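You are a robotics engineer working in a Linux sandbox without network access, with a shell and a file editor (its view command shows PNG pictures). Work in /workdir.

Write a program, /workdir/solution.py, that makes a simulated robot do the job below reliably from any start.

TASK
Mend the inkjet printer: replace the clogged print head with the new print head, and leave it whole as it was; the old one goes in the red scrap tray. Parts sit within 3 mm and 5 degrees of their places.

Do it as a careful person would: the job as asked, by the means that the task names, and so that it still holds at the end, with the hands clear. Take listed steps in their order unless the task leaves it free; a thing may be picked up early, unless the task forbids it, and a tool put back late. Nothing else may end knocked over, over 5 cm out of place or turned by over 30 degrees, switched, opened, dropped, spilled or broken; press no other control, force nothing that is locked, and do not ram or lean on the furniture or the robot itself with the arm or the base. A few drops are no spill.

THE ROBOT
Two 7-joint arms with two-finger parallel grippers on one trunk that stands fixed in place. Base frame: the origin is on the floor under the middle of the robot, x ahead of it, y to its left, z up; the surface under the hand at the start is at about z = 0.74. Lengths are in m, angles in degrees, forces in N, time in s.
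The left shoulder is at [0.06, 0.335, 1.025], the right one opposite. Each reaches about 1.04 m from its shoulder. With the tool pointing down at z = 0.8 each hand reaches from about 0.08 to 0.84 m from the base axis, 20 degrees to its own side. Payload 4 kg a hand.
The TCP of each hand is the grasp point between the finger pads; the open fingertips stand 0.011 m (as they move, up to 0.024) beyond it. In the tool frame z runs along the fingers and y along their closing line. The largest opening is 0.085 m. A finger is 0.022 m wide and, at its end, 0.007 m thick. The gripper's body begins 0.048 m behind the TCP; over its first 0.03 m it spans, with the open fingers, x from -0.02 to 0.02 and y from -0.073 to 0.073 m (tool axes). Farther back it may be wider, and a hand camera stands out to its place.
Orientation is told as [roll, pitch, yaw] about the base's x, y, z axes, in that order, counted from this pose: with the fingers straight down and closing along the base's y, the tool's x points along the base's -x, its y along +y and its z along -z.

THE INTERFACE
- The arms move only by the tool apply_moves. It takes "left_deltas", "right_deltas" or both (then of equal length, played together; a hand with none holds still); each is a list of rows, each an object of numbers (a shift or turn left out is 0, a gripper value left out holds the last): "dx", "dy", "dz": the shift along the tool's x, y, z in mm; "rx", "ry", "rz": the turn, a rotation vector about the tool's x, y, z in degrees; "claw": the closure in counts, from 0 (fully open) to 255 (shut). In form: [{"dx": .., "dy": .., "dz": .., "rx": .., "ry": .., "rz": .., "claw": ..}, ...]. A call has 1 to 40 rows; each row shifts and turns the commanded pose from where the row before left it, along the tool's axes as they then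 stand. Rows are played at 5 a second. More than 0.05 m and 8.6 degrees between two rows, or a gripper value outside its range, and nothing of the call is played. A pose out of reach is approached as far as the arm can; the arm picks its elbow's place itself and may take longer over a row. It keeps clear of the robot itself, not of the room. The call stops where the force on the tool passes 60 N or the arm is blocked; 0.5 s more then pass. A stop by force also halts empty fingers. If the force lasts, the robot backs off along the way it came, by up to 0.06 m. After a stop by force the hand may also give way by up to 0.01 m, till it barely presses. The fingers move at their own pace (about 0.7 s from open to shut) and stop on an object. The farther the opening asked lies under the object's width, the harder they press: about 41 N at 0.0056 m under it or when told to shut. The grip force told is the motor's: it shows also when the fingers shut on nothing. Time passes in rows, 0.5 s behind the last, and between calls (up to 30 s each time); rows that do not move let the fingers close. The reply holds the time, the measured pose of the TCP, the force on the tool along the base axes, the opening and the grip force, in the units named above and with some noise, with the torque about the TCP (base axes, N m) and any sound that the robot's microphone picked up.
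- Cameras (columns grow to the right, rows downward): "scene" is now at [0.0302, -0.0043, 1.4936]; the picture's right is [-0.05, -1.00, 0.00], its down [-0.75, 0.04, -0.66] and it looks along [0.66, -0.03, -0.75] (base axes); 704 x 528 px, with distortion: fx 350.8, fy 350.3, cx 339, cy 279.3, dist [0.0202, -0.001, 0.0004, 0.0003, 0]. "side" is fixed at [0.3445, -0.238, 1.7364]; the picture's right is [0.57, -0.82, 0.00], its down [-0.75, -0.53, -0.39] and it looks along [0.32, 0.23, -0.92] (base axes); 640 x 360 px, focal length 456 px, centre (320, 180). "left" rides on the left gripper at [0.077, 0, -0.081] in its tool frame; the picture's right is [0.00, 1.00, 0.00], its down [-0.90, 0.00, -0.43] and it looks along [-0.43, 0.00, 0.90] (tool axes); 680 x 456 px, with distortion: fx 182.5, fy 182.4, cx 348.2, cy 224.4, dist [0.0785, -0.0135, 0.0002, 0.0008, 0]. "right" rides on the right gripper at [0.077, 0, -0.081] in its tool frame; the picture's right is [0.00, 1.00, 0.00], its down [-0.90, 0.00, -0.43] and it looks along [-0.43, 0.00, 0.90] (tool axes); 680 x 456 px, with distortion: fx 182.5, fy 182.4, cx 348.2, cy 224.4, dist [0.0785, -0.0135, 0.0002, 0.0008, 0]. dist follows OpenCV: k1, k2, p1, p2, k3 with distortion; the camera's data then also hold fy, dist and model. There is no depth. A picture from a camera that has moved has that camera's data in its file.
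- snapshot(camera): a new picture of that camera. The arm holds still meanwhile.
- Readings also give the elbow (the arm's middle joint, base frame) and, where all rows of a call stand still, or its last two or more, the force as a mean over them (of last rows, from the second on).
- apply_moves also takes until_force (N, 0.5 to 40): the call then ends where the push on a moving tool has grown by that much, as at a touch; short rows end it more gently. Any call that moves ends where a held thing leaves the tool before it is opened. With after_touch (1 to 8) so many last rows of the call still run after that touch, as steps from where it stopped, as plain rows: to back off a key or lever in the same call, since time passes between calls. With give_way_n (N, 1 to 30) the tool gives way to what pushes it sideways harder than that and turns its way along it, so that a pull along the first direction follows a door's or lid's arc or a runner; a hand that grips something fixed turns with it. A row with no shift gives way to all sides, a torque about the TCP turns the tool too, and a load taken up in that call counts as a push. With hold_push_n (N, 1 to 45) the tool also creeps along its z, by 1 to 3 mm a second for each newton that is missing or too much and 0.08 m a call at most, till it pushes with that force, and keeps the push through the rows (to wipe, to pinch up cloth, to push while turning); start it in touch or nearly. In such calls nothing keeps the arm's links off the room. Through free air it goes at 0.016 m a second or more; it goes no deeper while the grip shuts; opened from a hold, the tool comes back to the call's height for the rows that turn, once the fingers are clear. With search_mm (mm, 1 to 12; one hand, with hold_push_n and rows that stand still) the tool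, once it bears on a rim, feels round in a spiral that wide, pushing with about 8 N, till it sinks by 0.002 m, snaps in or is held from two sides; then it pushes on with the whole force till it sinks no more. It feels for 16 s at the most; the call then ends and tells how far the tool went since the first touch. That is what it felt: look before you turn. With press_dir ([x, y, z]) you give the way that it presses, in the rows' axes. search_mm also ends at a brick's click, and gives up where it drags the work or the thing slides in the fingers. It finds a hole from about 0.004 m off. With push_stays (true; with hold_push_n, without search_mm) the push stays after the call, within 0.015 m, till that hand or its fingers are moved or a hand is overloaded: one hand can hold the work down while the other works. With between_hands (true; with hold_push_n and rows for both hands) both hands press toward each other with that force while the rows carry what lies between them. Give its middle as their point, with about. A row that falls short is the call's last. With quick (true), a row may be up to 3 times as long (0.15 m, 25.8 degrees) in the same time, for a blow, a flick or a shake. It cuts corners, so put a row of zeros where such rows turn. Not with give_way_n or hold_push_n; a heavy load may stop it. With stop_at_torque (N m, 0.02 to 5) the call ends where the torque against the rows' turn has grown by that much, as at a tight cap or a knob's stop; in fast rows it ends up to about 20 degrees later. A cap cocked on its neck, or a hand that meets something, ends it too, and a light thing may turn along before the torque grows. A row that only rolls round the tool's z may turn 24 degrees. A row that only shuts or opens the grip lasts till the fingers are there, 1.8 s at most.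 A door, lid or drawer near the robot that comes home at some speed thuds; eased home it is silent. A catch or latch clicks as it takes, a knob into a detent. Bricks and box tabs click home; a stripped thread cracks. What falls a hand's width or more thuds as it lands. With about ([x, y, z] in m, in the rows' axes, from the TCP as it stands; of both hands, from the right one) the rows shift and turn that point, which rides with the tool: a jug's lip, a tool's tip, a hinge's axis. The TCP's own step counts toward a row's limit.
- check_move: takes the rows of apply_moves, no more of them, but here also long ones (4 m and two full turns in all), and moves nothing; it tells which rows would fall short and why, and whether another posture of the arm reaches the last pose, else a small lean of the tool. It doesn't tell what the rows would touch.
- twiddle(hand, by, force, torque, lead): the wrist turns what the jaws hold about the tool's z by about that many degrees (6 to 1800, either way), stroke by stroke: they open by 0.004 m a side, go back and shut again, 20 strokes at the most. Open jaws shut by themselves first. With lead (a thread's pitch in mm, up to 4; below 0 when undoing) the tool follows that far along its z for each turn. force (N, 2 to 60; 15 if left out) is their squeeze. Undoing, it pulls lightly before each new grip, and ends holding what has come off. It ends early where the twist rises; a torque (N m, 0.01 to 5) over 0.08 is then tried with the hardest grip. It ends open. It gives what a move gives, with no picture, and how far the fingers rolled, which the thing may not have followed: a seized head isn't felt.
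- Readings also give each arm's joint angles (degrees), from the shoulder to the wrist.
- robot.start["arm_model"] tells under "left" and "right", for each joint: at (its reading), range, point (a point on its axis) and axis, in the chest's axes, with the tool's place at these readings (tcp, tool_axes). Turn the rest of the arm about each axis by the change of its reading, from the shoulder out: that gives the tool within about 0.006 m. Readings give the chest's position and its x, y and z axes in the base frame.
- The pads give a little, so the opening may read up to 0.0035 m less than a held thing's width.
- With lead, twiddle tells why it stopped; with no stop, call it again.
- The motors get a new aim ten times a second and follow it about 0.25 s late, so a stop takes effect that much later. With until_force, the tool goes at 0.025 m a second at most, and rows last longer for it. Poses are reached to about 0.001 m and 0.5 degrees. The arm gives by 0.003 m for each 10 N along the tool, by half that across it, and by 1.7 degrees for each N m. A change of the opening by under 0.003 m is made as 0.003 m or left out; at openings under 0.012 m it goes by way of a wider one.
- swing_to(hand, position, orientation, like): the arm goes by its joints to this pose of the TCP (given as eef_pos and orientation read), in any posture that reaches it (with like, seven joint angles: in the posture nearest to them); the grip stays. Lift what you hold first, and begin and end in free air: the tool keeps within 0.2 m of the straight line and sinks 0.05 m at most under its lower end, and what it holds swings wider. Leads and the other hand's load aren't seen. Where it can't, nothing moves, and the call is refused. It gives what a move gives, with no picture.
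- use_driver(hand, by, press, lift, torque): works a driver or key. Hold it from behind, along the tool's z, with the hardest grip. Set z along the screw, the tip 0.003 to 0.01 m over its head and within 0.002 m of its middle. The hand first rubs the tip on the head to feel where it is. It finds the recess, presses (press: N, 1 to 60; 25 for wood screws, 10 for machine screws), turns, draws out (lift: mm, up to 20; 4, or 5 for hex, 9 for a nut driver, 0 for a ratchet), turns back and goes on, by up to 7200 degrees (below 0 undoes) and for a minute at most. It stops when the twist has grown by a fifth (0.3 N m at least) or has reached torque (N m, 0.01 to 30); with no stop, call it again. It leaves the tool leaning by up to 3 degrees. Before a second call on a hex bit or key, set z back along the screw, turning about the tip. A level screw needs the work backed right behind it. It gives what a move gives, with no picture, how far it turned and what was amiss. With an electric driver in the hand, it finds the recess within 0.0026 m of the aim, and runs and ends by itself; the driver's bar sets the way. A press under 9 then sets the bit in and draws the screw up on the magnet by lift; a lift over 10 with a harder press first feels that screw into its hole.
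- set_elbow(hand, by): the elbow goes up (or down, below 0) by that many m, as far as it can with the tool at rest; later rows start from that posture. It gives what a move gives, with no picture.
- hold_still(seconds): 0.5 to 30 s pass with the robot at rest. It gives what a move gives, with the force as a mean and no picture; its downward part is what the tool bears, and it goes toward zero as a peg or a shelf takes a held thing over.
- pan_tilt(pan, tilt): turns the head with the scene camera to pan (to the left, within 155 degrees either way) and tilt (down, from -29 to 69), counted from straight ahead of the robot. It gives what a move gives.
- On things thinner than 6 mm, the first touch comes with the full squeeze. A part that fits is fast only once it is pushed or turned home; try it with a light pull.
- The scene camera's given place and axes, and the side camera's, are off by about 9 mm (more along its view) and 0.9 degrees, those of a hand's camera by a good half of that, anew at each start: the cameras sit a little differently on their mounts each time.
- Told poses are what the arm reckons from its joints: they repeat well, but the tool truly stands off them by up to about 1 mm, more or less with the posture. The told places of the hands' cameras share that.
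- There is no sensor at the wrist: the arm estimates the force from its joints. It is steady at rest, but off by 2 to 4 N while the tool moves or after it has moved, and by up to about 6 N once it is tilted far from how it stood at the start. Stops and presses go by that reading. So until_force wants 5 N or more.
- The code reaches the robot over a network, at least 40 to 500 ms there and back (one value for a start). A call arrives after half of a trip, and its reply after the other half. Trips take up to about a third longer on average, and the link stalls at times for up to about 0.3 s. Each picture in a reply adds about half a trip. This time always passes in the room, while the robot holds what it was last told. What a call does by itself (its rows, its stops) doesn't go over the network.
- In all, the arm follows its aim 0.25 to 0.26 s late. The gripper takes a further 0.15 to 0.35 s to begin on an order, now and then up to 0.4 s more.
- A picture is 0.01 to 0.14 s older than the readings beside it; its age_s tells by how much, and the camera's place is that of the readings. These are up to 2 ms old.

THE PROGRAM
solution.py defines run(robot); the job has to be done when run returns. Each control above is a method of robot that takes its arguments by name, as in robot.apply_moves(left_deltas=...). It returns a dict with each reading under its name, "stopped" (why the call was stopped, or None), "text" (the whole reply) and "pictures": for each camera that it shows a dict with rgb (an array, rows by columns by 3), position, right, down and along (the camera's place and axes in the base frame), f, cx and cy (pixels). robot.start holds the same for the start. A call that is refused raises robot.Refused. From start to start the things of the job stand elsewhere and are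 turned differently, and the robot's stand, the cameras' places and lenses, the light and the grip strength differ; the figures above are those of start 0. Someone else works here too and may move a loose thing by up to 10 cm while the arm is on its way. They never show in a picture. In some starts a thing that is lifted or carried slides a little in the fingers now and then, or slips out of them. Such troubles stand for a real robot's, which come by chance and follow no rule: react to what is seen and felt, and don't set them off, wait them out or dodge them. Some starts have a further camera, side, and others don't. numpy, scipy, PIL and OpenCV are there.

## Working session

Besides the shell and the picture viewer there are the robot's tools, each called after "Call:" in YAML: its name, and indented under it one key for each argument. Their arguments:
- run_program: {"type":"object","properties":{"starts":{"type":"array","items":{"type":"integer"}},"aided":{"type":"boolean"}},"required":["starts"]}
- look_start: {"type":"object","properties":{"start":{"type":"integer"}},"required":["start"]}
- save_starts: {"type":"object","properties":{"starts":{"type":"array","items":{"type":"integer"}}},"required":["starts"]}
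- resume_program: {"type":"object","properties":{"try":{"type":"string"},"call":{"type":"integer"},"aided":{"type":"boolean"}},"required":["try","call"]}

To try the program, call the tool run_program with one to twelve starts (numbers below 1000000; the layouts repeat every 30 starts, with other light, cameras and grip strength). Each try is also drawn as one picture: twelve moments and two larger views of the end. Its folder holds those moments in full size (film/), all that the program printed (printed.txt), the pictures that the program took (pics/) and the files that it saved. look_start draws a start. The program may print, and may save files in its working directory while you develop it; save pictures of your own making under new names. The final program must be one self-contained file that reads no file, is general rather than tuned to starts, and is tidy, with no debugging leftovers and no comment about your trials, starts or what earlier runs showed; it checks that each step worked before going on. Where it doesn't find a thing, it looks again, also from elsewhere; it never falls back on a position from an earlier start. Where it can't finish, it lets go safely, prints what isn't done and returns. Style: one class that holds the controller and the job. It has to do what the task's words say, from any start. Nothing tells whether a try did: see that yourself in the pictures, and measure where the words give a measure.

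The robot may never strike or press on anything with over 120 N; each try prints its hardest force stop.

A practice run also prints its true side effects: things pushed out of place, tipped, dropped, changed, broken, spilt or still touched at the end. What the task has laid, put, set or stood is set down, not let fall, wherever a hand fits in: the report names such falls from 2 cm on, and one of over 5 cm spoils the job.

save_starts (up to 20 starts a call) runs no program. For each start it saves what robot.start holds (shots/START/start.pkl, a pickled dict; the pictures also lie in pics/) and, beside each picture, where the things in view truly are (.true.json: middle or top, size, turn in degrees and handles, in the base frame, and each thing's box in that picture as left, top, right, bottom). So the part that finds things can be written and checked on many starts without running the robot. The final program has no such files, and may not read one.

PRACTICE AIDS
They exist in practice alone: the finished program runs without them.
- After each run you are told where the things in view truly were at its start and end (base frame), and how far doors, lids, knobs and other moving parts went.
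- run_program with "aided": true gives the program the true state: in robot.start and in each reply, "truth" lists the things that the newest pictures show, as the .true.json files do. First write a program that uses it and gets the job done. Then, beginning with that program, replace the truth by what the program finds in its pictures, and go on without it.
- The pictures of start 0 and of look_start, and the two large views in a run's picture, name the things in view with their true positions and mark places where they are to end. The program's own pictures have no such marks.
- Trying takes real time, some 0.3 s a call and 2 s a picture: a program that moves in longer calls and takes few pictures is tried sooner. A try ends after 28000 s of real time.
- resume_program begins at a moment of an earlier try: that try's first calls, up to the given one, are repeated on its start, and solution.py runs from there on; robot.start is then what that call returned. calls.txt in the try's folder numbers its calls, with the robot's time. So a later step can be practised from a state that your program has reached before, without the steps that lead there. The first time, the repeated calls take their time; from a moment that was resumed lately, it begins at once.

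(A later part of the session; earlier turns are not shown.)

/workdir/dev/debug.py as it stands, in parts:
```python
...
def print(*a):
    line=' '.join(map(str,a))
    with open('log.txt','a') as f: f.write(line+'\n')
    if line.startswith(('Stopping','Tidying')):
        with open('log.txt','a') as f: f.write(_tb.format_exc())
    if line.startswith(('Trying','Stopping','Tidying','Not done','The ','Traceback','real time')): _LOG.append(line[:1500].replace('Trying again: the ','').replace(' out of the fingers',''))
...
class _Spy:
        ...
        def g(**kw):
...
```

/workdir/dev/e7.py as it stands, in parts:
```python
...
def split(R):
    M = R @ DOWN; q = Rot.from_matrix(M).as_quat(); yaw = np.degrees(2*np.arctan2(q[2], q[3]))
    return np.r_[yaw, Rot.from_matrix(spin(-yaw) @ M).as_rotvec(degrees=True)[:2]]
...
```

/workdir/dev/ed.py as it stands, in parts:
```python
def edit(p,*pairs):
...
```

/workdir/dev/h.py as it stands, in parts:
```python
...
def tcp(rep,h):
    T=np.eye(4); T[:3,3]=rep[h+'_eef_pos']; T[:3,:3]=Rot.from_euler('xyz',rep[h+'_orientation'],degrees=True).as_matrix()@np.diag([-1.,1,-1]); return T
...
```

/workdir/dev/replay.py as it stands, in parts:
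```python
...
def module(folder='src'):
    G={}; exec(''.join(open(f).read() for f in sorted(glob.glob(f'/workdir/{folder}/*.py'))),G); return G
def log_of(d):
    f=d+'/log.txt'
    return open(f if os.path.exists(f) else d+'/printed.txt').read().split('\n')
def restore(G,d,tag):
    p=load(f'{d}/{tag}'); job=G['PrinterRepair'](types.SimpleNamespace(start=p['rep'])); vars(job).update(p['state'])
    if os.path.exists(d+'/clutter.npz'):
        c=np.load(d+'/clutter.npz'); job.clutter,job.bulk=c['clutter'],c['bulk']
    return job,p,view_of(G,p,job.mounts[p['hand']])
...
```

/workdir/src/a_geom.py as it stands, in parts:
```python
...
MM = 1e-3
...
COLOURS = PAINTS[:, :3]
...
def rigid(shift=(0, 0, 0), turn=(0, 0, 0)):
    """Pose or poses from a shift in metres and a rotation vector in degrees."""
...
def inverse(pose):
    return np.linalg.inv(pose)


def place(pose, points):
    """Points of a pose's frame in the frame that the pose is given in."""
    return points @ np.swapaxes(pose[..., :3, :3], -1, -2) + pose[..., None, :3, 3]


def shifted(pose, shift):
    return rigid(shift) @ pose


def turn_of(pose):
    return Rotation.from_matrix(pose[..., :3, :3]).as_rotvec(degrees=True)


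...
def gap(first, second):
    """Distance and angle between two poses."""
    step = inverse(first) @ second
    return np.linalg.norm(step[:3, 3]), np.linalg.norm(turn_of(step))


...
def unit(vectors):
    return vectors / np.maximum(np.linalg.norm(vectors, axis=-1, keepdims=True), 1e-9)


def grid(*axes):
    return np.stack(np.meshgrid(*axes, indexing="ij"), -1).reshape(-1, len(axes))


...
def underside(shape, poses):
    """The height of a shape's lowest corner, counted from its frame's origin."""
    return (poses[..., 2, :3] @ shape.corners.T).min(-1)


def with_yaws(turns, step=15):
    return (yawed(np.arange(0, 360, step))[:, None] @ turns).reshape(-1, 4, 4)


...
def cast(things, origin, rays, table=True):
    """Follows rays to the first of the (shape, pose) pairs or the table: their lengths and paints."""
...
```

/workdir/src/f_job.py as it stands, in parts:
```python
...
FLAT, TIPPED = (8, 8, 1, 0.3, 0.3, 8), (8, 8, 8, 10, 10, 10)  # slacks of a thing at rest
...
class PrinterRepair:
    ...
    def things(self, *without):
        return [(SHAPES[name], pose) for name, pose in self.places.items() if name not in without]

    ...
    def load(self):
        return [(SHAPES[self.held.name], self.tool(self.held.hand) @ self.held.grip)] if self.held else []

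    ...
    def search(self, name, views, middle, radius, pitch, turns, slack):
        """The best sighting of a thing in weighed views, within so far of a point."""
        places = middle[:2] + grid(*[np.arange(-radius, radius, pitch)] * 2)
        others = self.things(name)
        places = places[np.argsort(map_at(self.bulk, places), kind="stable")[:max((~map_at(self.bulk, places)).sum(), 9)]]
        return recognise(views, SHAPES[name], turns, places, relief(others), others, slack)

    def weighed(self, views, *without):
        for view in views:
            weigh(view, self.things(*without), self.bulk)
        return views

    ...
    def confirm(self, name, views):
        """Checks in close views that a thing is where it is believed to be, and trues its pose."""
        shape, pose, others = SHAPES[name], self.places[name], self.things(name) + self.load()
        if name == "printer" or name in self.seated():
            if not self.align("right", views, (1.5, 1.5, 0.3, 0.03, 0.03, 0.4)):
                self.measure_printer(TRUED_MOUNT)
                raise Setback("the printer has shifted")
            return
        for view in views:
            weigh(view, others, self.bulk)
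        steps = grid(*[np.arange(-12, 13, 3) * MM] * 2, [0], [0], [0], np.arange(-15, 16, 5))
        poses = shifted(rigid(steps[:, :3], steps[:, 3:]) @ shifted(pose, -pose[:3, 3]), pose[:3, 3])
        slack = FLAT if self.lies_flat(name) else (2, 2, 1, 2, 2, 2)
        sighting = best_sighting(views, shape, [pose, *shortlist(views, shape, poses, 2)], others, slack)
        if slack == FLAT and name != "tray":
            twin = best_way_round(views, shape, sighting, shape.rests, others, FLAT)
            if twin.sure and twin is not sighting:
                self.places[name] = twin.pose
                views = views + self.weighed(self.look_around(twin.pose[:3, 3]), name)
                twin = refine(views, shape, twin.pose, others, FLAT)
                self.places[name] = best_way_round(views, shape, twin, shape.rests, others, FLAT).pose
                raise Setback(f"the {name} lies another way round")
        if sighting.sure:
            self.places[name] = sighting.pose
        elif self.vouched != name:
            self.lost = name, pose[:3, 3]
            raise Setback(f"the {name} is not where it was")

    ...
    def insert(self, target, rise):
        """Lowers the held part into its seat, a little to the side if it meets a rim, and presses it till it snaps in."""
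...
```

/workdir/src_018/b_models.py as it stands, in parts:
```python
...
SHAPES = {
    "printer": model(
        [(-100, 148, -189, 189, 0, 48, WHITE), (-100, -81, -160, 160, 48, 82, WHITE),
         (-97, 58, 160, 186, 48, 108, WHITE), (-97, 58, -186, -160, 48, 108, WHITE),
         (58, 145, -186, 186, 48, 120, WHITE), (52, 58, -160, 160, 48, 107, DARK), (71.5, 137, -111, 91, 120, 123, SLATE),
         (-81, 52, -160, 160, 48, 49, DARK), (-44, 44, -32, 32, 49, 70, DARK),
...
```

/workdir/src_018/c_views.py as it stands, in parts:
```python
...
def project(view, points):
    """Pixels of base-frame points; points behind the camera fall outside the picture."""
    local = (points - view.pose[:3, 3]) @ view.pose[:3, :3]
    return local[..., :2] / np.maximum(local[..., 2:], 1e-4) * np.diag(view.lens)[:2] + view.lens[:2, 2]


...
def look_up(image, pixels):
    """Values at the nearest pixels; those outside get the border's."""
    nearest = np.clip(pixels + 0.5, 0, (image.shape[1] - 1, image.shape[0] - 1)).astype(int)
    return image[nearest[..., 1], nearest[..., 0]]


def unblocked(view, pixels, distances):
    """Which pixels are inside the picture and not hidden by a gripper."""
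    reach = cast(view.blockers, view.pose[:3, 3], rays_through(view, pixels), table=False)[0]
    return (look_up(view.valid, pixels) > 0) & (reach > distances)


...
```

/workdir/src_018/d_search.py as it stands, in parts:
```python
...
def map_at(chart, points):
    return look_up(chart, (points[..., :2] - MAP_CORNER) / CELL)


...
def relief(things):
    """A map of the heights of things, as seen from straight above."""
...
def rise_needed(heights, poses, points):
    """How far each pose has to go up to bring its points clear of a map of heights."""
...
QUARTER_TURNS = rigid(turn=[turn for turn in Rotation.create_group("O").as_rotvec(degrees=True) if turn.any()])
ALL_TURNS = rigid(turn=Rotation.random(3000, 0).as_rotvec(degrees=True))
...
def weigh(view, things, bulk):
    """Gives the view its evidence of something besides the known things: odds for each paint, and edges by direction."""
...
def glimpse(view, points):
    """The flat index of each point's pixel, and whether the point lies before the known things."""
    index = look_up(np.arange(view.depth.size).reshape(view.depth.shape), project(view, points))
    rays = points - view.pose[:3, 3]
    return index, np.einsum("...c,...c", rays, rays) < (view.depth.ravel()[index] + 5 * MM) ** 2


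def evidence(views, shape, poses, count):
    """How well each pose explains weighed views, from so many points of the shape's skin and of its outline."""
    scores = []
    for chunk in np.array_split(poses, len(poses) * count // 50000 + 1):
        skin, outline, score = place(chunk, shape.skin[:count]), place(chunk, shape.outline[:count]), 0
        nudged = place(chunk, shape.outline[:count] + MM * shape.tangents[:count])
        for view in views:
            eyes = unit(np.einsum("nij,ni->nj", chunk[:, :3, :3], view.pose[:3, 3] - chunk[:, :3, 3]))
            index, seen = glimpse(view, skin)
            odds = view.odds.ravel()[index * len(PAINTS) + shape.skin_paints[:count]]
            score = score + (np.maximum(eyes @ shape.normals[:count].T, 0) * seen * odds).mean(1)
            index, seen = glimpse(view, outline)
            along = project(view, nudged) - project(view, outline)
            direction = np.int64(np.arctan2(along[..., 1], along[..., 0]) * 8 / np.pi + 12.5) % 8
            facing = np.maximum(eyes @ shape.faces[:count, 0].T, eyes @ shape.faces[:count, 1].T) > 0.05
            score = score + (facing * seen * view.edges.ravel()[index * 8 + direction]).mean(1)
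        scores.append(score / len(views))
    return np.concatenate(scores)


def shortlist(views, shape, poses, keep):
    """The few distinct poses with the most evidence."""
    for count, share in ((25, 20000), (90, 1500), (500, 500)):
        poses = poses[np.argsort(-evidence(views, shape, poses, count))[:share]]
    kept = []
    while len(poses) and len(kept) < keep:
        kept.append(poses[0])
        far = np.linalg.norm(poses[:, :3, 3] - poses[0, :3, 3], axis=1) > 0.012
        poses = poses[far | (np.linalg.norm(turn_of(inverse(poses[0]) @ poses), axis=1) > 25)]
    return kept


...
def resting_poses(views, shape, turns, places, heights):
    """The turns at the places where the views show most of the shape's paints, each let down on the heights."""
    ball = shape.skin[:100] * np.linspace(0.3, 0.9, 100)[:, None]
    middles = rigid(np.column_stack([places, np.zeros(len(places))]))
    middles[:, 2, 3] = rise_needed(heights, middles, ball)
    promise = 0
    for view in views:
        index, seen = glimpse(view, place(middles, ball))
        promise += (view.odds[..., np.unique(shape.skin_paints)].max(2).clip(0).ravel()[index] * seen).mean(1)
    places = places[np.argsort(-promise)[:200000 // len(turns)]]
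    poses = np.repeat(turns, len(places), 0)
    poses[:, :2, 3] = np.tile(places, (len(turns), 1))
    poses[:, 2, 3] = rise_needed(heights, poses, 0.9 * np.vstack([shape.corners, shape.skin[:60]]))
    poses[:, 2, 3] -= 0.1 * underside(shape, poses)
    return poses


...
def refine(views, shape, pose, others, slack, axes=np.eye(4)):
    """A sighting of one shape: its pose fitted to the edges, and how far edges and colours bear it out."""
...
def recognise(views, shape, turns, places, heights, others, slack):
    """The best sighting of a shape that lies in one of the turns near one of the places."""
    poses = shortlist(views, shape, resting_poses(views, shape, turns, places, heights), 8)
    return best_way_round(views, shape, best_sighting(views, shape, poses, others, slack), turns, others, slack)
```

View /workdir/pics/m.png

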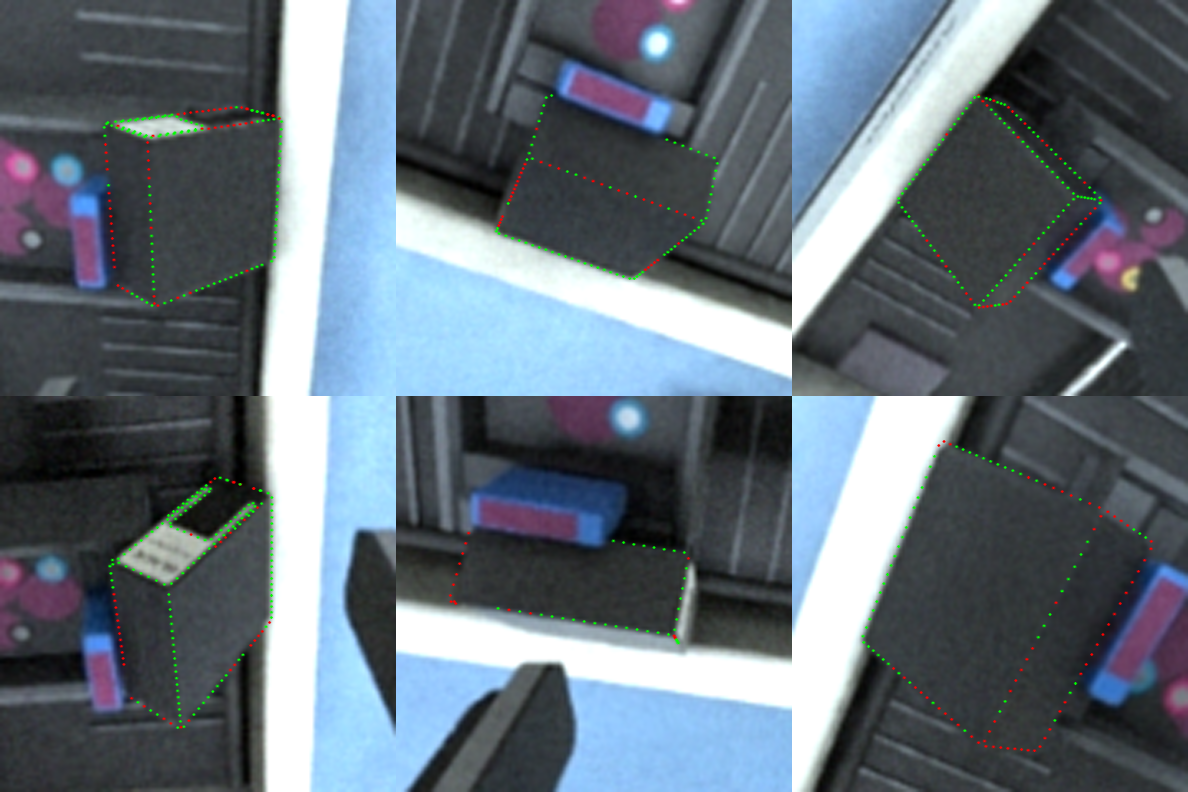

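```bash
cd /workdir/dev; cat t19.py; for d in ../runs/01[258]*; do grep -v '^      #' $d/log.txt 2>/dev/null | grep -E '^  found' | cut -c1-130 | sed "s|^|${d:8} |"; done
```

```text
from replay import *
folder=sys.argv[1]; G=module(folder); g=types.SimpleNamespace(**G)
res=[]; mounts={}
for d,tags in measures():
    R=[restore(G,d,t) for t in tags]; job=R[0][0]; T=truth(R[0][1],'printer')
    if T is None: continue
    ok=job.align('right',[r[2] for r in R],(20,20,.5,.03,.03,3),(4,4,10,.7,.7,.7))
    res.append([*(job.places['printer']-T)[:3,3]*1e3,g.yaw_of(job.places['printer'])-g.yaw_of(T),ok]); mounts.setdefault(d,[]).append(np.r_[job.mounts['right'][:3,3]*1e3,g.turn_of(job.mounts['right'])])
res=np.array(res,float); print(folder,len(res),'mean',res.mean(0).round(2),'sd',res.std(0).round(2),'mount sd',np.mean([np.std(m,0) for m in mounts.values()],0).round(2))
out=[]
for d,tag,n in confirms():
    job,p,v=restore(G,d,tag)
    if n=='printer' or n in job.seated(): continue
    T=truth(p,n); 
    if T is None: continue
    oth=job.things(n)+job.load(); g.weigh(v,oth,job.bulk); r=g.refine([v],g.SHAPES[n],job.places[n],oth,g.FLAT)
    if n!='tray' and g.tilt_of(r.pose)<3 and np.linalg.norm((r.pose-T)[:3,3])<.01: out.append([*(r.pose-T)[:3,3]*1e3,(g.yaw_of(r.pose)-g.yaw_of(T)+180)%360-180,r.edges,r.colours,r.odds])
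out=np.array(out); print(len(out),'mean',out.mean(0).round(2),'sd',out.std(0).round(2),'min',out.min(0).round(2),'max',out.max(0).round(2))
015_start11   found colour cartridge: p[472.0, -178.1, 847.0] yaw 3.8 tilt 24.1 ERR [1.0, -0.1, -0.0] dyaw -0.2 (true tilt 25) 198 s
015_start13   found black cartridge: p[487.1, -222.3, 825.0] yaw -87.0 tilt 36.6 ERR [1.1, -1.3, -2.0] dyaw 3.0 (true tilt 37) 36 s
015_start13   found black cartridge: p[492.5, -250.3, 820.1] yaw -33.8 tilt 105.7 ERR [0.5, 0.7, -0.9] dyaw 56.2 (true tilt 105) 37 s
015_start16   found black cartridge: p[559.0, -177.0, 858.8] yaw 0.1 tilt 9.2 ERR [-0.0, 0.0, -1.2] dyaw 0.1 (true tilt 9) 45 s
015_start16   found old head: p[555.8, -192.3, 845.3] yaw -0.7 tilt 0.9 ERR [-0.2, -0.3, -1.7] dyaw -0.7 (true tilt 2) 34 s
015_start16   found new head: p[485.3, -186.6, 856.7] yaw 2.2 tilt 19.0 ERR [1.3, 0.4, -1.3] dyaw -0.8 (true tilt 19) 38 s
015_start16   found black cartridge: p[422.4, -187.6, 765.6] yaw -9.0 tilt 89.9 ERR [0.4, 0.4, -1.4] dyaw -0.0 (true tilt 90) 207 s
015_start16   found black cartridge: p[380.8, -237.3, 765.1] yaw -152.0 tilt 0.0 ERR [0.8, 0.7, -0.9] dyaw 0.0 (true tilt 0) 29 s
015_start16   found colour cartridge: p[530.2, -283.7, 802.7] yaw 2.2 tilt 89.9 ERR [0.2, 0.3, -0.3] dyaw 91.2 (true tilt 90) 62 s
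015_start17   found old head: p[557.4, -158.1, 812.8] yaw 2.9 tilt 0.1 ERR [-0.6, 1.9, -0.2] dyaw -0.1 (true tilt 0) 31 s
015_start17   found new head: p[433.6, -155.7, 764.6] yaw 86.9 tilt 0.2 ERR [-0.4, 1.3, -0.4] dyaw -0.1 (true tilt 0) 73 s
015_start17   found black cartridge: p[883.4, -98.8, 771.5] yaw 83.2 tilt 26.1 ERR [354.4, 32.2, -31.5] dyaw 174.2 (true tilt 90) 97 s
015_start17   found black cartridge: p[895.6, -98.7, 764.9] yaw 94.1 tilt 95.3 ERR [366.6, 32.3, -38.1] dyaw -174.9 (true tilt 90) 33 s
015_start17   found black cartridge: p[907.0, -100.1, 763.8] yaw 94.9 tilt 95.7 ERR [378.0, 30.9, -39.2] dyaw -174.1 (true tilt 90) 28 s
015_start17   found black cartridge: p[529.0, -130.3, 803.3] yaw -11.4 tilt 90.6 ERR [0.0, 0.7, 0.3] dyaw 79.6 (true tilt 90) 218 s
015_start2   found colour cartridge: p[539.8, -382.2, 804.9] yaw -7.0 tilt 86.9 ERR [-0.2, -0.2, 1.9] dyaw -94.0 (true tilt 90) 110 s
015_start20   found colour cartridge: p[565.5, -224.3, 850.7] yaw -0.7 tilt 0.1 ERR [0.5, -1.3, -1.3] dyaw -0.7 (true tilt 0) 49 s
015_start20   found black cartridge: p[413.4, -150.3, 749.5] yaw -5.3 tilt 90.0 ERR [0.4, -1.3, -0.5] dyaw 169.7 (true tilt 90) 80 s
015_start21   found colour cartridge: p[378.5, -186.5, 765.7] yaw 79.2 tilt 0.0 ERR [0.5, 0.5, -0.3] dyaw -0.8 (true tilt 0) 115 s
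015_start21   found black cartridge: p[469.5, -123.8, 846.8] yaw -1.2 tilt 63.1 ERR [-0.5, 0.2, -1.2] dyaw -0.2 (true tilt 63) 40 s
015_start3   found colour cartridge: p[573.8, -330.7, 814.3] yaw 142.8 tilt 90.1 ERR [0.8, -0.7, -0.7] dyaw -0.2 (true tilt 90) 84 s
015_start3   found black cartridge: p[420.5, -182.8, 764.0] yaw 111.4 tilt 90.1 ERR [0.5, -1.8, -2.0] dyaw -179.6 (true tilt 180) 35 s
015_start3   found old head: p[559.9, -211.7, 844.8] yaw 1.3 tilt 0.9 ERR [-0.1, -0.7, -2.2] dyaw 0.3 (true tilt 1) 91 s
015_start3   found new head: p[664.0, 51.3, 777.9] yaw -2.5 tilt 36.7 ERR [-1.0, 0.3, -1.1] dyaw 0.5 (true tilt 38) 43 s
018_start11   found colour cartridge: p[469.7, -175.2, 838.0] yaw 94.5 tilt 89.8 ERR [1.7, -0.2, 0.0] dyaw 4.5 (true tilt 83) 128 s
018_start11   found new head: p[343.9, -94.1, 764.0] yaw 2.8 tilt 0.1 ERR [1.9, -0.1, -1.0] dyaw -0.2 (true tilt 0) 48 s
018_start11   found new head: p[472.9, -137.9, 853.5] yaw -2.0 tilt 61.1 ERR [-0.1, -1.9, 0.5] dyaw -2.0 (true tilt 54) 96 s
018_start11   found black cartridge: p[450.1, -139.8, 848.9] yaw 31.6 tilt 0.2 ERR [1.1, -0.8, -1.1] dyaw -0.4 (true tilt 0) 49 s
018_start13   found colour cartridge: p[361.3, -248.3, 766.0] yaw -19.3 tilt 90.0 ERR [1.3, -0.3, -1.0] dyaw -0.3 (true tilt 90) 97 s
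018_start13   found black cartridge: p[579.5, -195.9, 851.0] yaw 98.7 tilt 70.1 ERR [1.5, -0.9, -1.0] dyaw 27.7 (true tilt 70) 116 s
018_start13   found new head: p[429.1, -179.8, 771.6] yaw -4.2 tilt 90.2 ERR [2.1, 0.2, -0.4] dyaw -0.2 (true tilt 90) 34 s
018_start13   found black cartridge: p[560.2, -79.7, 797.8] yaw 48.2 tilt 90.0 ERR [1.2, 0.3, -0.2] dyaw 134.2 (true tilt 90) 99 s
018_start13   found black cartridge: p[376.6, -220.0, 749.5] yaw -60.1 tilt 90.0 ERR [1.6, 0.0, -0.5] dyaw -0.1 (true tilt 90) 33 s
018_start13   found colour cartridge: p[394.6, -172.7, 754.4] yaw -71.1 tilt 88.3 ERR [1.6, -0.7, -0.6] dyaw 91.9 (true tilt 90) 66 s
018_start13   found colour cartridge: p[395.2, -172.4, 754.0] yaw -72.8 tilt 89.7 ERR [2.2, -0.4, -1.0] dyaw 90.2 (true tilt 90) 33 s
018_start17   found old head: p[575.4, -260.4, 846.2] yaw 0.1 tilt 29.1 ERR [-0.6, 1.6, -0.8] dyaw 0.1 (true tilt 29) 44 s
018_start17   found new head: p[483.0, -239.3, 848.2] yaw -24.2 tilt 0.0 ERR [-0.0, 0.7, -0.8] dyaw -0.2 (true tilt 0) 46 s
018_start17   found black cartridge: p[486.5, -264.0, 849.3] yaw 18.6 tilt 0.1 ERR [-0.5, 1.0, -0.7] dyaw -0.4 (true tilt 0) 32 s
018_start2   found black cartridge: p[577.8, -234.7, 850.0] yaw 1.5 tilt 0.3 ERR [-0.2, -0.7, -0.0] dyaw 0.5 (true tilt 0) 73 s
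018_start2   found black cartridge: p[577.2, -239.4, 843.0] yaw 1.7 tilt 65.8 ERR [0.2, -0.4, -0.0] dyaw 1.7 (true tilt 66) 36 s
018_start2   found new head: p[422.6, -123.7, 764.5] yaw 136.0 tilt 0.2 ERR [-0.4, -0.7, -0.5] dyaw 1.0 (true tilt 0) 87 s
018_start2   found black cartridge: p[315.4, -198.7, 749.7] yaw -50.2 tilt 90.0 ERR [1.4, -0.7, -0.3] dyaw -79.2 (true tilt 90) 122 s
018_start2   found black cartridge: p[305.2, -285.9, 750.3] yaw -175.7 tilt 89.9 ERR [0.2, -1.9, 0.3] dyaw 0.3 (true tilt 90) 59 s
018_start20   found black cartridge: p[343.5, -193.7, 749.5] yaw -72.7 tilt 90.0 ERR [0.5, -0.7, -0.5] dyaw -8.7 (true tilt 90) 114 s
018_start20   found new head: p[559.6, -212.6, 846.9] yaw -1.7 tilt 32.1 ERR [-0.4, -0.6, -1.1] dyaw -0.7 (true tilt 32) 121 s
018_start20   found black cartridge: p[489.2, -215.6, 847.1] yaw 27.7 tilt 20.5 ERR [1.2, -0.6, -0.9] dyaw 0.7 (true tilt 21) 50 s
018_start20   found colour cartridge: p[389.6, -275.7, 765.3] yaw 90.5 tilt 0.1 ERR [0.6, -0.7, -0.7] dyaw -0.5 (true tilt 0) 96 s
018_start20   found colour cartridge: p[471.0, -191.9, 838.5] yaw 104.3 tilt 89.3 ERR [2.0, 0.1, -0.5] dyaw 14.3 (true tilt 90) 39 s
018_start23   found black cartridge: p[581.1, -202.1, 850.0] yaw -173.4 tilt 90.0 ERR [0.1, 2.9, -0.0] dyaw -170.4 (true tilt 90) 213 s
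018_start24   found colour cartridge: p[554.1, -297.6, 803.3] yaw 150.1 tilt 89.9 ERR [0.1, 0.4, 0.3] dyaw 81.1 (true tilt 90) 93 s
018_start24   found colour cartridge: p[542.0, -276.2, 803.5] yaw -30.1 tilt 90.0 ERR [1.0, -0.2, 0.5] dyaw -117.1 (true tilt 90) 36 s
018_start24   found colour cartridge: p[541.9, -276.2, 803.3] yaw 149.8 tilt 89.9 ERR [0.9, -0.2, 0.3] dyaw 62.8 (true tilt 90) 41 s
018_start24   found old head: p[548.5, -90.8, 796.6] yaw 14.2 tilt 147.3 ERR [-0.5, 0.2, 0.6] dyaw 0.2 (true tilt 147) 104 s
018_start24   found new head: p[403.9, -37.4, 774.1] yaw 127.4 tilt 54.8 ERR [-0.1, 0.6, -0.9] dyaw 0.4 (true tilt 55) 77 s
018_start24   found black cartridge: p[458.8, -160.3, 849.0] yaw 37.0 tilt 0.1 ERR [0.8, 0.7, -1.0] dyaw -0.0 (true tilt 0) 27 s
018_start24   found colour cartridge: p[458.6, -185.7, 849.2] yaw 60.6 tilt 0.1 ERR [0.6, 0.3, -0.8] dyaw -0.4 (true tilt 0) 26 s
018_start26   found colour cartridge: p[413.5, -218.0, 754.8] yaw 90.7 tilt 90.1 ERR [0.5, -0.0, -0.2] dyaw -3.3 (true tilt 90) 129 s
018_start26   found black cartridge: p[460.2, -184.6, 849.3] yaw -168.0 tilt 89.9 ERR [0.2, 0.4, -1.7] dyaw -180.0 (true tilt 90) 54 s
018_start26   found black cartridge: p[480.2, -212.6, 824.4] yaw -87.6 tilt 39.7 ERR [0.2, -0.6, -1.6] dyaw 2.4 (true tilt 40) 97 s
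018_start3   found black cartridge: p[501.4, -234.0, 837.5] yaw 90.5 tilt 41.9 ERR [0.4, -0.0, -1.5] dyaw 0.5 (true tilt 42) 66 s
018_start3   found old head: p[561.4, -210.8, 845.2] yaw 0.9 tilt 48.5 ERR [0.4, 0.2, -0.8] dyaw 0.9 (true tilt 49) 126 s
018_start3   found black cartridge: p[490.9, -240.5, 826.3] yaw -83.7 tilt 41.0 ERR [0.9, -0.5, -0.7] dyaw 6.3 (true tilt 42) 89 s
018_start3   found black cartridge: p[497.6, -235.0, 814.3] yaw -89.1 tilt 0.1 ERR [-3.4, 0.0, -0.7] dyaw 0.9 (true tilt 7) 35 s
018_start3   found black cartridge: p[389.5, -267.0, 765.5] yaw -70.3 tilt 0.1 ERR [0.5, 0.0, -0.5] dyaw -0.3 (true tilt 0) 52 s
018_start3   found colour cartridge: p[403.5, -311.7, 755.2] yaw 88.8 tilt 90.0 ERR [0.5, -0.7, 0.2] dyaw -89.2 (true tilt 90) 79 s
```

```bash
cd /workdir/dev; cat > t29.py <<'EOF'
"""list the findable inspections of recorded hunts -> hunts.pkl"""
from replay import *
G=module(); g=types.SimpleNamespace(**G); out=[]
for d in sorted(glob.glob('/workdir/runs/01[58]*')+glob.glob('/workdir/runs/019*'))[int(sys.argv[1])::2]:
    L=[l for l in log_of(d) if not l.startswith('      #')]; tags=None
    for i,l in enumerate(L):
        if l.startswith('HUNT'): n=re.match(r"HUNT \('([^']*)'",l)[1]; tags=[[]]
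        elif tags is not None and l.startswith('    look'):
            if 'scene' not in l: tags[-1].append(l.split()[1])
        elif tags is not None and l.startswith('    sighting') and tags[-1]: tags.append([])
        elif tags is not None and l.startswith(('  found','Stopping')):
            pose=None
            if l.startswith('Stopping'):
                if d.endswith('018_start22'): pose=pickle.load(open('/tmp/true22.pkl','rb'))
            else:
                m=re.search(r'ERR (\[.*?\])',l); nxt=[x.split()[1] for x in L[i:] if x.startswith('    look')]
                if m and np.linalg.norm(eval(m[1]))<5 and nxt: pose=load(f'{d}/{nxt[0]}')['state']['places'].get(n)
            for T in tags if pose is not None else []:
                if not T: continue
                R=[restore(G,d,t) for t in T]; job=R[0][0]; job.places.pop(n,None)
                middle=np.mean([g.place(tcp(r[1]['rep'],r[1]['hand']),np.array([(0,0,.1)]))[0] for r in R],0)
                if abs(middle-pose[:3,3])[:2].max()>.135: continue
                V=job.weighed([r[2] for r in R]); r=g.refine(V,g.SHAPES[n],pose,job.things(),(2,2,2,2,2,2))
                flat=(g.SHAPES[n].rests[:,2,:3]@pose[2,:3]).max()>np.cos(np.radians(4))
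                print(d[-12:],T,n,'flat' if flat else 'tipped','e %.2f c %.2f o %.2f m %.2f'%(r.edges,r.colours,r.odds,r.merit),r.sure,flush=True)
                out.append(dict(d=d,tags=T,name=n,pose=r.pose,middle=middle,flat=flat,sure=r.sure,merit=r.merit))
            tags=None
pickle.dump(out,open(f'hunts{sys.argv[1]}.pkl','wb'))
EOF
cp /tmp/true22.pkl true22.pkl; (python3 t29.py 0 > /tmp/h0.txt 2>&1 &); python3 t29.py 1 > /tmp/h1.txt 2>&1; sleep 45; cat /tmp/h0.txt /tmp/h1.txt | wc -l;  cat /tmp/h0.txt /tmp/h1.txt | grep -v True | cut -c1-150; cat /tmp/h0.txt /tmp/h1.txt | grep -c tipped; ls hunts*
```

```text
100
/015_start11 ['014_right', '015_right', '016_right'] colour cartridge tipped e 0.36 c 0.68 o 0.24 m 1.52 False
/015_start16 ['049_right', '050_right', '051_right'] black cartridge flat e 0.90 c 0.30 o 0.09 m 1.38 False
/015_start16 ['056_right', '057_right', '058_right'] black cartridge flat e 0.90 c 0.45 o 0.01 m 1.36 False
s/015_start2 ['014_right', '015_right', '016_right'] colour cartridge flat e 0.51 c 0.51 o 0.38 m 1.78 False
/015_start21 ['014_right', '015_right'] colour cartridge flat e 0.47 c 0.28 o -0.07 m 0.61 False
/018_start11 ['015_right', '016_right', '017_right'] colour cartridge flat e 0.44 c 0.59 o 0.23 m 1.50 False
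/018_start26 ['015_right', '016_right', '017_right'] colour cartridge flat e 0.43 c 0.33 o 0.01 m 0.77 False
/018_start13 ['083_right', '084_right', '085_right'] black cartridge flat e 0.49 c 0.61 o 0.25 m 1.60 False
/018_start22 ['029_right', '030_right', '031_right'] black cartridge tipped e 0.68 c 0.91 o 0.14 m 1.86 False
37
hunts0.pkl
hunts1.pkl
```

```bash
cd /workdir/dev; cat > t30.py <<'EOF'
"""recall of the coarse search on recorded hunts"""
from replay import *
G=module(); globals().update({k:v for k,v in G.items() if k[0]!='_' and k not in('log_of',)})
H=[h for k in (0,1) for h in pickle.load(open(f'hunts{k}.pkl','rb')) if h['sure'] and h['flat']==(sys.argv[2]=='flat')][int(sys.argv[1])::2]
SYM=np.concatenate([np.eye(4)[None],QUARTER_TURNS[abs(abs(QUARTER_TURNS[:,1,1])-1)<.01]])
def hit(h,P):
    S=h['pose']@(SYM if 'cart' in h['name'] else SYM[:1])
    for k,p in enumerate(P):
        if any(np.less(gap(s,p),(.007,16)).all() for s in S): return k
    return '-'
def distinct(poses,keep):
    kept = []
    while len(poses) and len(kept) < keep:
        kept.append(poses[0])
        far = np.linalg.norm(poses[:, :3, 3] - poses[0, :3, 3], axis=1) > 0.012
        poses = poses[far | (np.linalg.norm(turn_of(inverse(poses[0]) @ poses), axis=1) > 25)]
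    return np.array(kept)
def rest2(views, shape, turns, places, heights, nplaces):
    ball = shape.skin[:100] * np.linspace(0.3, 0.9, 100)[:, None]
    middles = rigid(np.column_stack([places, np.zeros(len(places))]))
    middles[:, 2, 3] = rise_needed(heights, middles, ball)
    promise = 0
    for view in views:
        index, seen = glimpse(view, place(middles, ball))
        promise += (view.odds[..., np.unique(shape.skin_paints)].max(2).clip(0).ravel()[index] * seen).mean(1)
    order=places[np.argsort(-promise)]; rng=np.random.default_rng(0)
    rank=np.argsort(np.argsort(-promise))[np.linalg.norm(places-h['pose'][:2,3],axis=1).argmin()]
    poses=turns[np.arange(200000)%len(turns)]; poses[:,:2,3]=order[(nplaces*rng.random(200000)**2).astype(int)]
    poses[:, 2, 3] = rise_needed(heights, poses, 0.9 * np.vstack([shape.corners, shape.skin[:60]]))
    poses[:, 2, 3] -= 0.1 * underside(shape, poses)
    return poses,rank
def climb(views,shape,poses,n=100,kids=24,count=200,scales=(1,1,.6,.6,.35,.35),flat=False):
    rng=np.random.default_rng(0)
    for c, share in ((25, 20000), (90, 3000),(300,1500)):
        poses = poses[np.argsort(-evidence(views, shape, poses, c))[:share]]
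    poses=distinct(poses,n)
    for s in scales:
        m=rng.normal(size=(len(poses),kids,6))*s*((4e-3,)*3+(7,)*3); m[:,0]=0
        K=poses[:,None]@rigid(m[...,:3],m[...,3:]); e=evidence(views,shape,K.reshape(-1,4,4),count).reshape(len(poses),kids)
        poses=K[np.arange(len(poses)),e.argmax(1)]
    return distinct(poses[np.argsort(-evidence(views,shape,poses,600))],8)
for h in H:
    R=[restore(G,h['d'],t) for t in h['tags']]; job=R[0][0]; n=h['name']; job.places.pop(n,None); V=job.weighed([r[2] for r in R]); sh=SHAPES[n]
    places=h['middle'][:2]+grid(*[np.arange(-.14,.14,.006)]*2); places=places[~map_at(job.bulk,places)]; Hs=relief(job.things())
    res=[]; turns=with_yaws(sh.rests) if h['flat'] else ALL_TURNS
    t=time.time(); P0=resting_poses(V,sh,turns,places,Hs); res.append(hit(h,shortlist(V,sh,P0,8))); t0=time.time()-t
    if not h['flat']:
        t=time.time(); res.append(hit(h,climb(V,sh,P0))); t1=time.time()-t
        P1,rank=rest2(V,sh,turns,places,Hs,500); res.append(hit(h,shortlist(V,sh,P1,8))); res.append(hit(h,climb(V,sh,P1)))
    else: rank=t1=0
    print(h['d'][-12:],h['tags'][0],n[:6],'m %.2f'%h['merit'],'rank',rank,res,'%.1f %.1f'%(t0,t1),flush=True)
EOF
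(python3 t30.py 0 tipped > /tmp/h0.txt 2>&1 &); python3 t30.py 1 tipped > /tmp/h1.txt 2>&1; sleep 25; cat /tmp/h0.txt /tmp/h1.txt | sort
```

```text
/015_start11 021_right colour m 2.46 rank 14 [0, 0, 0, 0] 4.6 5.5
/015_start11 024_right colour m 2.89 rank 5 [0, 0, 0, 0] 4.5 5.5
/015_start13 018_right black  m 2.68 rank 28 [0, 0, 0, 0] 4.5 5.5
/015_start13 043_right black  m 2.40 rank 16 [0, 0, 7, 0] 4.8 5.9
/015_start16 018_right black  m 2.69 rank 24 [0, 0, 0, 0] 4.3 5.4
/015_start16 040_right new he m 2.71 rank 16 [0, 0, '-', 0] 4.6 5.4
/015_start17 079_right black  m 1.99 rank 20 [0, 0, 0, 0] 4.5 5.5
/015_start21 042_right black  m 2.33 rank 19 [0, 0, 3, 0] 4.6 5.5
/018_start11 048_right new he m 2.21 rank 11 [0, 0, 0, 0] 4.7 5.5
/018_start11 051_right new he m 2.36 rank 23 [0, 0, '-', 0] 4.7 5.4
/018_start13 031_right black  m 2.39 rank 46 [0, 0, 0, 0] 4.7 5.6
/018_start13 034_right black  m 2.45 rank 11 [1, 0, 2, 0] 4.2 5.5
/018_start17 023_right old he m 2.41 rank 3 [0, 0, 0, 0] 4.8 5.5
/018_start20 063_right new he m 2.19 rank 48 [1, 0, '-', '-'] 4.8 5.6
/018_start20 067_right new he m 2.09 rank 22 [0, 0, 2, 0] 4.5 5.4
/018_start20 080_right black  m 2.80 rank 50 [0, 0, 1, 0] 4.2 5.4
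/018_start22 019_right black  m 2.16 rank 95 ['-', '-', '-', 0] 4.6 5.6
/018_start22 022_right black  m 2.34 rank 189 ['-', '-', '-', 0] 4.6 6.0
/018_start22 032_right black  m 2.01 rank 543 ['-', '-', '-', '-'] 4.3 5.6
/018_start22 035_right black  m 2.21 rank 74 [0, 1, 0, 0] 4.4 5.6
/018_start22 038_right black  m 2.36 rank 203 ['-', '-', '-', 0] 4.5 6.0
/018_start22 044_right black  m 2.13 rank 124 ['-', 0, '-', 0] 4.7 6.0
/018_start22 050_right black  m 2.34 rank 116 ['-', '-', 2, 1] 5.0 5.8
/018_start22 059_right black  m 2.34 rank 228 ['-', 0, '-', 0] 4.6 5.4
/018_start24 102_right new he m 2.74 rank 33 [0, 0, '-', 0] 4.8 5.7
/018_start24 105_right new he m 3.04 rank 52 [1, 0, 1, 0] 4.6 5.4
/018_start26 053_right black  m 2.68 rank 6 [4, 0, 6, 0] 4.4 5.4
/018_start26 056_right black  m 2.64 rank 6 [3, 0, '-', 0] 4.5 5.4
s/015_start3 047_left new he m 2.75 rank 11 [0, 0, 0, 0] 4.5 5.4
s/018_start2 024_right black  m 2.40 rank 14 [1, 0, 0, 0] 4.3 5.4
s/018_start3 019_right black  m 2.48 rank 5 [0, 0, 0, 0] 4.6 5.5
s/018_start3 028_right old he m 2.10 rank 54 [0, 0, 0, 0] 4.8 5.6
s/018_start3 032_right old he m 2.19 rank 16 ['-', 0, 0, 0] 4.5 5.3
s/018_start3 049_right black  m 2.83 rank 8 [0, 0, 0, 0] 4.3 5.2
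s/018_start3 052_right black  m 2.75 rank 13 [1, 0, 4, 0] 4.4 5.5
```

```bash
cd /workdir/dev; cat > /tmp/e2.py <<'EOF'
import sys; sys.path.insert(0,'/workdir/dev')
from ed import edit
edit('/workdir/src/d_search.py',
('''    kept = []
    while len(poses) and len(kept) < keep:
        kept.append(poses[0])
        far = np.linalg.norm(poses[:, :3, 3] - poses[0, :3, 3], axis=1) > 0.012
        poses = poses[far | (np.linalg.norm(turn_of(inverse(poses[0]) @ poses), axis=1) > 25)]
    return kept
''','''    kept = []
    while len(poses) and len(kept) < keep:
        kept.append(poses[0])
        far = np.linalg.norm(poses[:, :3, 3] - poses[0, :3, 3], axis=1) > 0.012
        poses = poses[far | (np.linalg.norm(turn_of(inverse(poses[0]) @ poses), axis=1) > 25)]
    return np.array(kept)


def jostled(views, shape, poses, slack):
    """Each pose moved on to more evidence, by the best of ever smaller random moves."""
    random = np.random.default_rng(0)
    for scale in (0.6, 0.6, 0.35, 0.35, 0.2, 0.2):
        moves = scale * random.normal(size=(len(poses), 24, 6)) * slack
        moves[:, 0] = 0
        trials = nudged(poses[:, None], moves[..., :3] * MM, moves[..., 3:])
        scores = evidence(views, shape, trials.reshape(-1, 4, 4), 200).reshape(len(poses), -1)
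        poses = trials[np.arange(len(poses)), scores.argmax(1)]
    return poses
'''),
('(90, 1500), (500, 500)','(90, 2500), (400, 1000)'),
('''        nudged = place(chunk, shape.outline[:count] + MM * shape.tangents[:count])''','''        onward = place(chunk, shape.outline[:count] + MM * shape.tangents[:count])'''),
('project(view, nudged)','project(view, onward)'),
('''    places = places[np.argsort(-promise)[:200000 // len(turns)]]
    poses = np.repeat(turns, len(places), 0)
    poses[:, :2, 3] = np.tile(places, (len(turns), 1))
''','''    places = places[np.argsort(-promise)[:max(200000 // len(turns), 300)]]
    each = min(len(turns), 200000 // len(places))
    poses = turns[np.arange(len(places) * each) % len(turns)]
    poses[:, :2, 3] = places.repeat(each, 0)
'''),
('''    poses = shortlist(views, shape, resting_poses(views, shape, turns, places, heights), 8)
''','''    poses = shortlist(views, shape, resting_poses(views, shape, turns, places, heights), 100)
    poses = shortlist(views, shape, jostled(views, shape, poses, slack), 6)
'''))
edit('/workdir/src/a_geom.py',('''def turn_of(pose):''','''def nudged(pose, shift, turn):
    """A pose shifted, and turned about its own origin, along the base's axes."""
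    return rigid(pose[..., :3, 3] + shift, turn) @ shifted(pose, -pose[..., :3, 3])


def turn_of(pose):'''))
edit('/workdir/src/f_job.py',('''shifted(rigid(steps[:, :3], steps[:, 3:]) @ shifted(pose, -pose[:3, 3]), pose[:3, 3])''','''nudged(pose, steps[:, :3], steps[:, 3:])'''))
edit('/workdir/dev/t30.py',(("    t=time.time(); P0=","    print(h['d']"),"""    t=time.time(); P0=shortlist(V,sh,resting_poses(V,sh,turns,places,Hs),100); res.append(hit(h,P0[:8])); t0=time.time()-t
    res.append(hit(h,shortlist(V,sh,jostled(V,sh,P0,FLAT if h['flat'] else TIPPED),6))); rank=0; t1=time.time()-t
"""))
EOF
python3 /tmp/e2.py; (python3 t30.py 0 tipped > /tmp/h0.txt 2>&1; python3 t30.py 0 flat > /tmp/f0.txt 2>&1 )& python3 t30.py 1 tipped > /tmp/h1.txt 2>&1;  python3 t30.py 1 flat > /tmp/f1.txt 2>&1; wait; cat /tmp/h0.txt /tmp/h1.txt | wc -l; cat /tmp/h0.txt /tmp/h1.txt | grep -v ', 0\]'; cat /tmp/f0.txt /tmp/f1.txt | wc -l; cat /tmp/f0.txt /tmp/f1.txt | grep -v '0, 0\]'
```

```text
35
/018_start22 032_right black  m 2.01 rank 0 ['-', '-'] 4.9 6.5
s/018_start3 052_right black  m 2.75 rank 0 [1, 1] 4.7 6.2
56
/015_start16 027_right old he m 2.46 rank 0 ['-', '-'] 4.6 6.2
/018_start23 019_right black  m 1.92 rank 0 [1, 0] 4.0 5.3
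s/015_start3 033_right old he m 2.39 rank 0 ['-', '-'] 4.2 5.6
/018_start20 100_right colour m 1.63 rank 0 ['-', 0] 4.9 6.3
s/015_start3 037_right old he m 2.32 rank 0 ['-', '-'] 4.0 5.2
```

```bash
cd /workdir/dev; cat > t31.py <<'EOF'
"""pattern scores of the twins of lying cartridges, view by view"""
from replay import *
G=module(); globals().update({k:v for k,v in G.items() if k[0]!='_' and k not in('log_of',)})
def pattern(view,shape,pose,others,lum=.5,beta=.25):
    points, normals = place(pose, shape.skin[:700]), shape.normals[:700]; eye=view.pose[:3,3]
    pixels, distances = project(view, points), np.linalg.norm(points - eye, axis=1)
    seen = unblocked(view, pixels, distances) & (cast([(shape,pose)] + others, eye, unit(points - eye))[0] > distances - MM)
    facing=(normals @ pose[:3, :3].T * unit(eye - points)).sum(1); seen &= facing > 0.1
    paint, colours, faces, w = shape.skin_paints[:700][seen], look_up(view.image, pixels[seen]), normals[seen] @ (1, 2, 3), facing[seen]
    M=np.eye(3)-(1-lum)/3
    a,b=np.log(colours+.05)@M,np.log(COLOURS[paint]+.05)@M; s=0
    for f in np.unique(faces):
        k=faces==f; x,y=a[k]-a[k].mean(0),b[k]-b[k].mean(0); s+=((x-beta*y)*y).sum(1)@w[k]
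    return s/len(points)*100
if __name__=='__main__':
  for spec in sys.argv[1:]:
    run,n,a,b=spec.split(':'); d='/workdir/runs/'+run; n=[k for k in SHAPES if k.startswith(n)][0]; sh=SHAPES[n]; print(spec); base=None
    for j in range(int(a),int(b)+1):
        job,p,v=restore(G,d,os.path.basename(glob.glob(f'{d}/{j:03d}_*.pkl')[0])); oth=job.things(n); weigh(v,oth,job.bulk)
        if base is None:
            base=job.places[n]; tw=np.concatenate([[base],base@QUARTER_TURNS]); tw=tw[abs(abs(tw[:,2,1])-abs(base[2,1]))<.1]; tw=tw[abs(tw[:,:3,1]@base[:3,1])>.9]
            print('   top',tw[:,:3,2].round(0).astype(int).tolist())
        R=[refine([v],sh,t,oth,FLAT) for t in tw]
        print('  ',j,p['hand'][0],np.round([pattern(v,sh,r.pose,oth) for r in R],1),np.round([r.merit for r in R],2))
EOF
python3 t31.py 018_start3:colour:83:90 018_start23:black:36:44 018_start24:colour:36:40 018_start24:colour:28:32
```

```text
018_start3:colour:83:90
   top [[-1, 0, 0], [1, 0, 0], [1, 0, 0], [-1, 0, 0], [0, 1, 0], [0, -1, 0], [0, 1, 0], [0, -1, 0]]
   83 l [-0.7  0.   0.  -0.8 -0.5  0.   0.  -0.6] [1.12 2.54 2.55 1.14 1.67 2.59 2.61 1.66]
   84 r [-0.2 -0.2  0.   0.   0.  -0.2  0.  -0.3] [2.8  2.7  3.28 3.43 3.63 2.6  3.56 2.62]
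   85 r [ 0.  -0.3 -0.3  0.   0.  -0.2 -0.1  0. ] [2.68 2.09 2.06 2.62 2.94 2.48 2.5  2.98]
   86 r [ 0.   0.  -0.3 -0.1 -0.3  0.   0.1  0. ] [3.45 3.26 2.98 3.   3.05 3.6  3.3  3.75]
   87 r [ 0.  -0.4 -0.3  0.   0.  -0.2 -0.1  0. ] [2.44 1.89 1.95 2.47 2.68 2.25 2.32 2.68]
   88 r [-0.2 -0.2  0.   0.   0.  -0.2  0.  -0.3] [2.81 2.72 3.28 3.44 3.6  2.58 3.53 2.63]
   89 r [ 0.  -0.3 -0.3  0.   0.  -0.2 -0.1  0. ] [2.69 2.05 2.05 2.66 2.92 2.45 2.5  2.95]
   90 r [ 0.   0.  -0.3 -0.1 -0.3  0.   0.1  0. ] [3.48 3.28 3.04 2.96 3.05 3.62 3.28 3.77]
018_start23:black:36:44
   top [[-1, 0, 0], [1, 0, 0], [1, 0, 0], [-1, 0, 0], [0, 1, 0], [0, -1, 0], [0, 1, 0], [0, -1, 0]]
   36 l [-0.6 -0.  -0.  -0.9 -0.  -0.  -0.  -0. ] [2.5  3.37 3.37 2.54 3.43 3.39 3.4  3.43]
   37 r [ 0.   0.   0.   0.   0.  -0.3  0.   0. ] [3.69 3.36 3.35 3.7  3.63 3.46 3.6  3.68]
   38 r [-0.  -0.1 -0.3 -0.  -0.  -0.  -0.  -0. ] [3.1  2.92 2.88 3.09 3.41 3.64 3.43 3.62]
   39 r [ 0.   0.   0.   0.  -0.2  0.  -0.2  0. ] [3.19 3.2  3.24 3.22 3.13 3.38 3.17 3.38]
   40 r [-0.  -0.  -0.  -0.  -0.  -0.5 -0.   0.2] [3.06 3.05 3.04 3.04 3.37 3.25 3.37 3.54]
   41 r [-0.  -0.  -0.  -0.  -0.  -0.3 -0.   0. ] [3.7  3.36 3.34 3.7  3.6  3.44 3.57 3.69]
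   42 r [-0.  -0.1 -0.3 -0.  -0.  -0.  -0.  -0. ] [3.11 2.89 2.9  3.09 3.44 3.66 3.47 3.66]
   43 r [ 0.   0.   0.   0.  -0.2  0.  -0.2  0. ] [3.2  3.2  3.23 3.25 3.14 3.37 3.15 3.37]
   44 l [-0.6 -0.  -0.  -0.9 -0.  -0.  -0.  -0. ] [2.57 3.45 3.45 2.57 3.54 3.5  3.5  3.53]
018_start24:colour:36:40
   top [[0, 1, 0], [0, -1, 0], [0, -1, 0], [0, 1, 0], [1, 0, 0], [-1, 0, 0], [1, 0, 0], [-1, 0, 0]]
   36 l [ 0.1  0.   0.  -0.3 -0.1  0.   0.  -0.3] [2.42 2.25 2.25 1.87 1.46 1.76 1.78 1.67]
   37 r [ 0.  -0.2 -0.2  0.   0.  -0.1 -0.2  0. ] [3.59 2.72 2.62 3.48 3.25 2.95 2.73 3.46]
   38 r [ 0.   0.  -0.2 -0.2 -0.2  0.  -0.3  0. ] [3.08 3.1  2.45 2.47 2.01 2.97 2.02 2.96]
   39 r [ 0.1  0.   0.  -0.3 -0.1  0.   0.  -0.3] [3.63 3.63 3.46 2.89 2.82 3.47 3.18 3.29]
   40 r [ 0.3  0.   0.  -0.4 -0.1  0.   0.  -0.4] [3.58 3.24 3.24 2.71 2.56 2.9  2.9  2.85]
018_start24:colour:28:32
   top [[1, 1, 0], [-1, -1, 0], [-1, -1, 0], [1, 1, 0], [-1, 1, 0], [1, -1, 0], [-1, 1, 0], [1, -1, 0]]
   28 r [-0.4  0.   0.   0.2 -0.3  0.   0.  -0.2] [2.22 2.68 2.68 2.6  2.2  2.51 2.45 2.15]
   29 r [ 0.  -0.2 -0.2  0.   0.  -0.2 -0.1  0. ] [3.49 3.05 2.85 3.33 3.08 3.09 2.82 3.39]
   30 r [-0.2 -0.1  0.  -0.1 -0.  -0.2  0.  -0.2] [2.66 2.47 2.52 2.65 2.56 2.27 2.39 2.47]
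   31 r [-0.   0.  -0.1 -0.  -0.1  0.  -0.2  0. ] [3.31 3.13 3.01 3.43 3.13 2.95 2.82 3.09]
   32 r [-0.4  0.   0.   0.2 -0.4  0.   0.  -0.2] [2.26 2.7  2.7  2.61 2.37 2.48 2.47 2.17]
```

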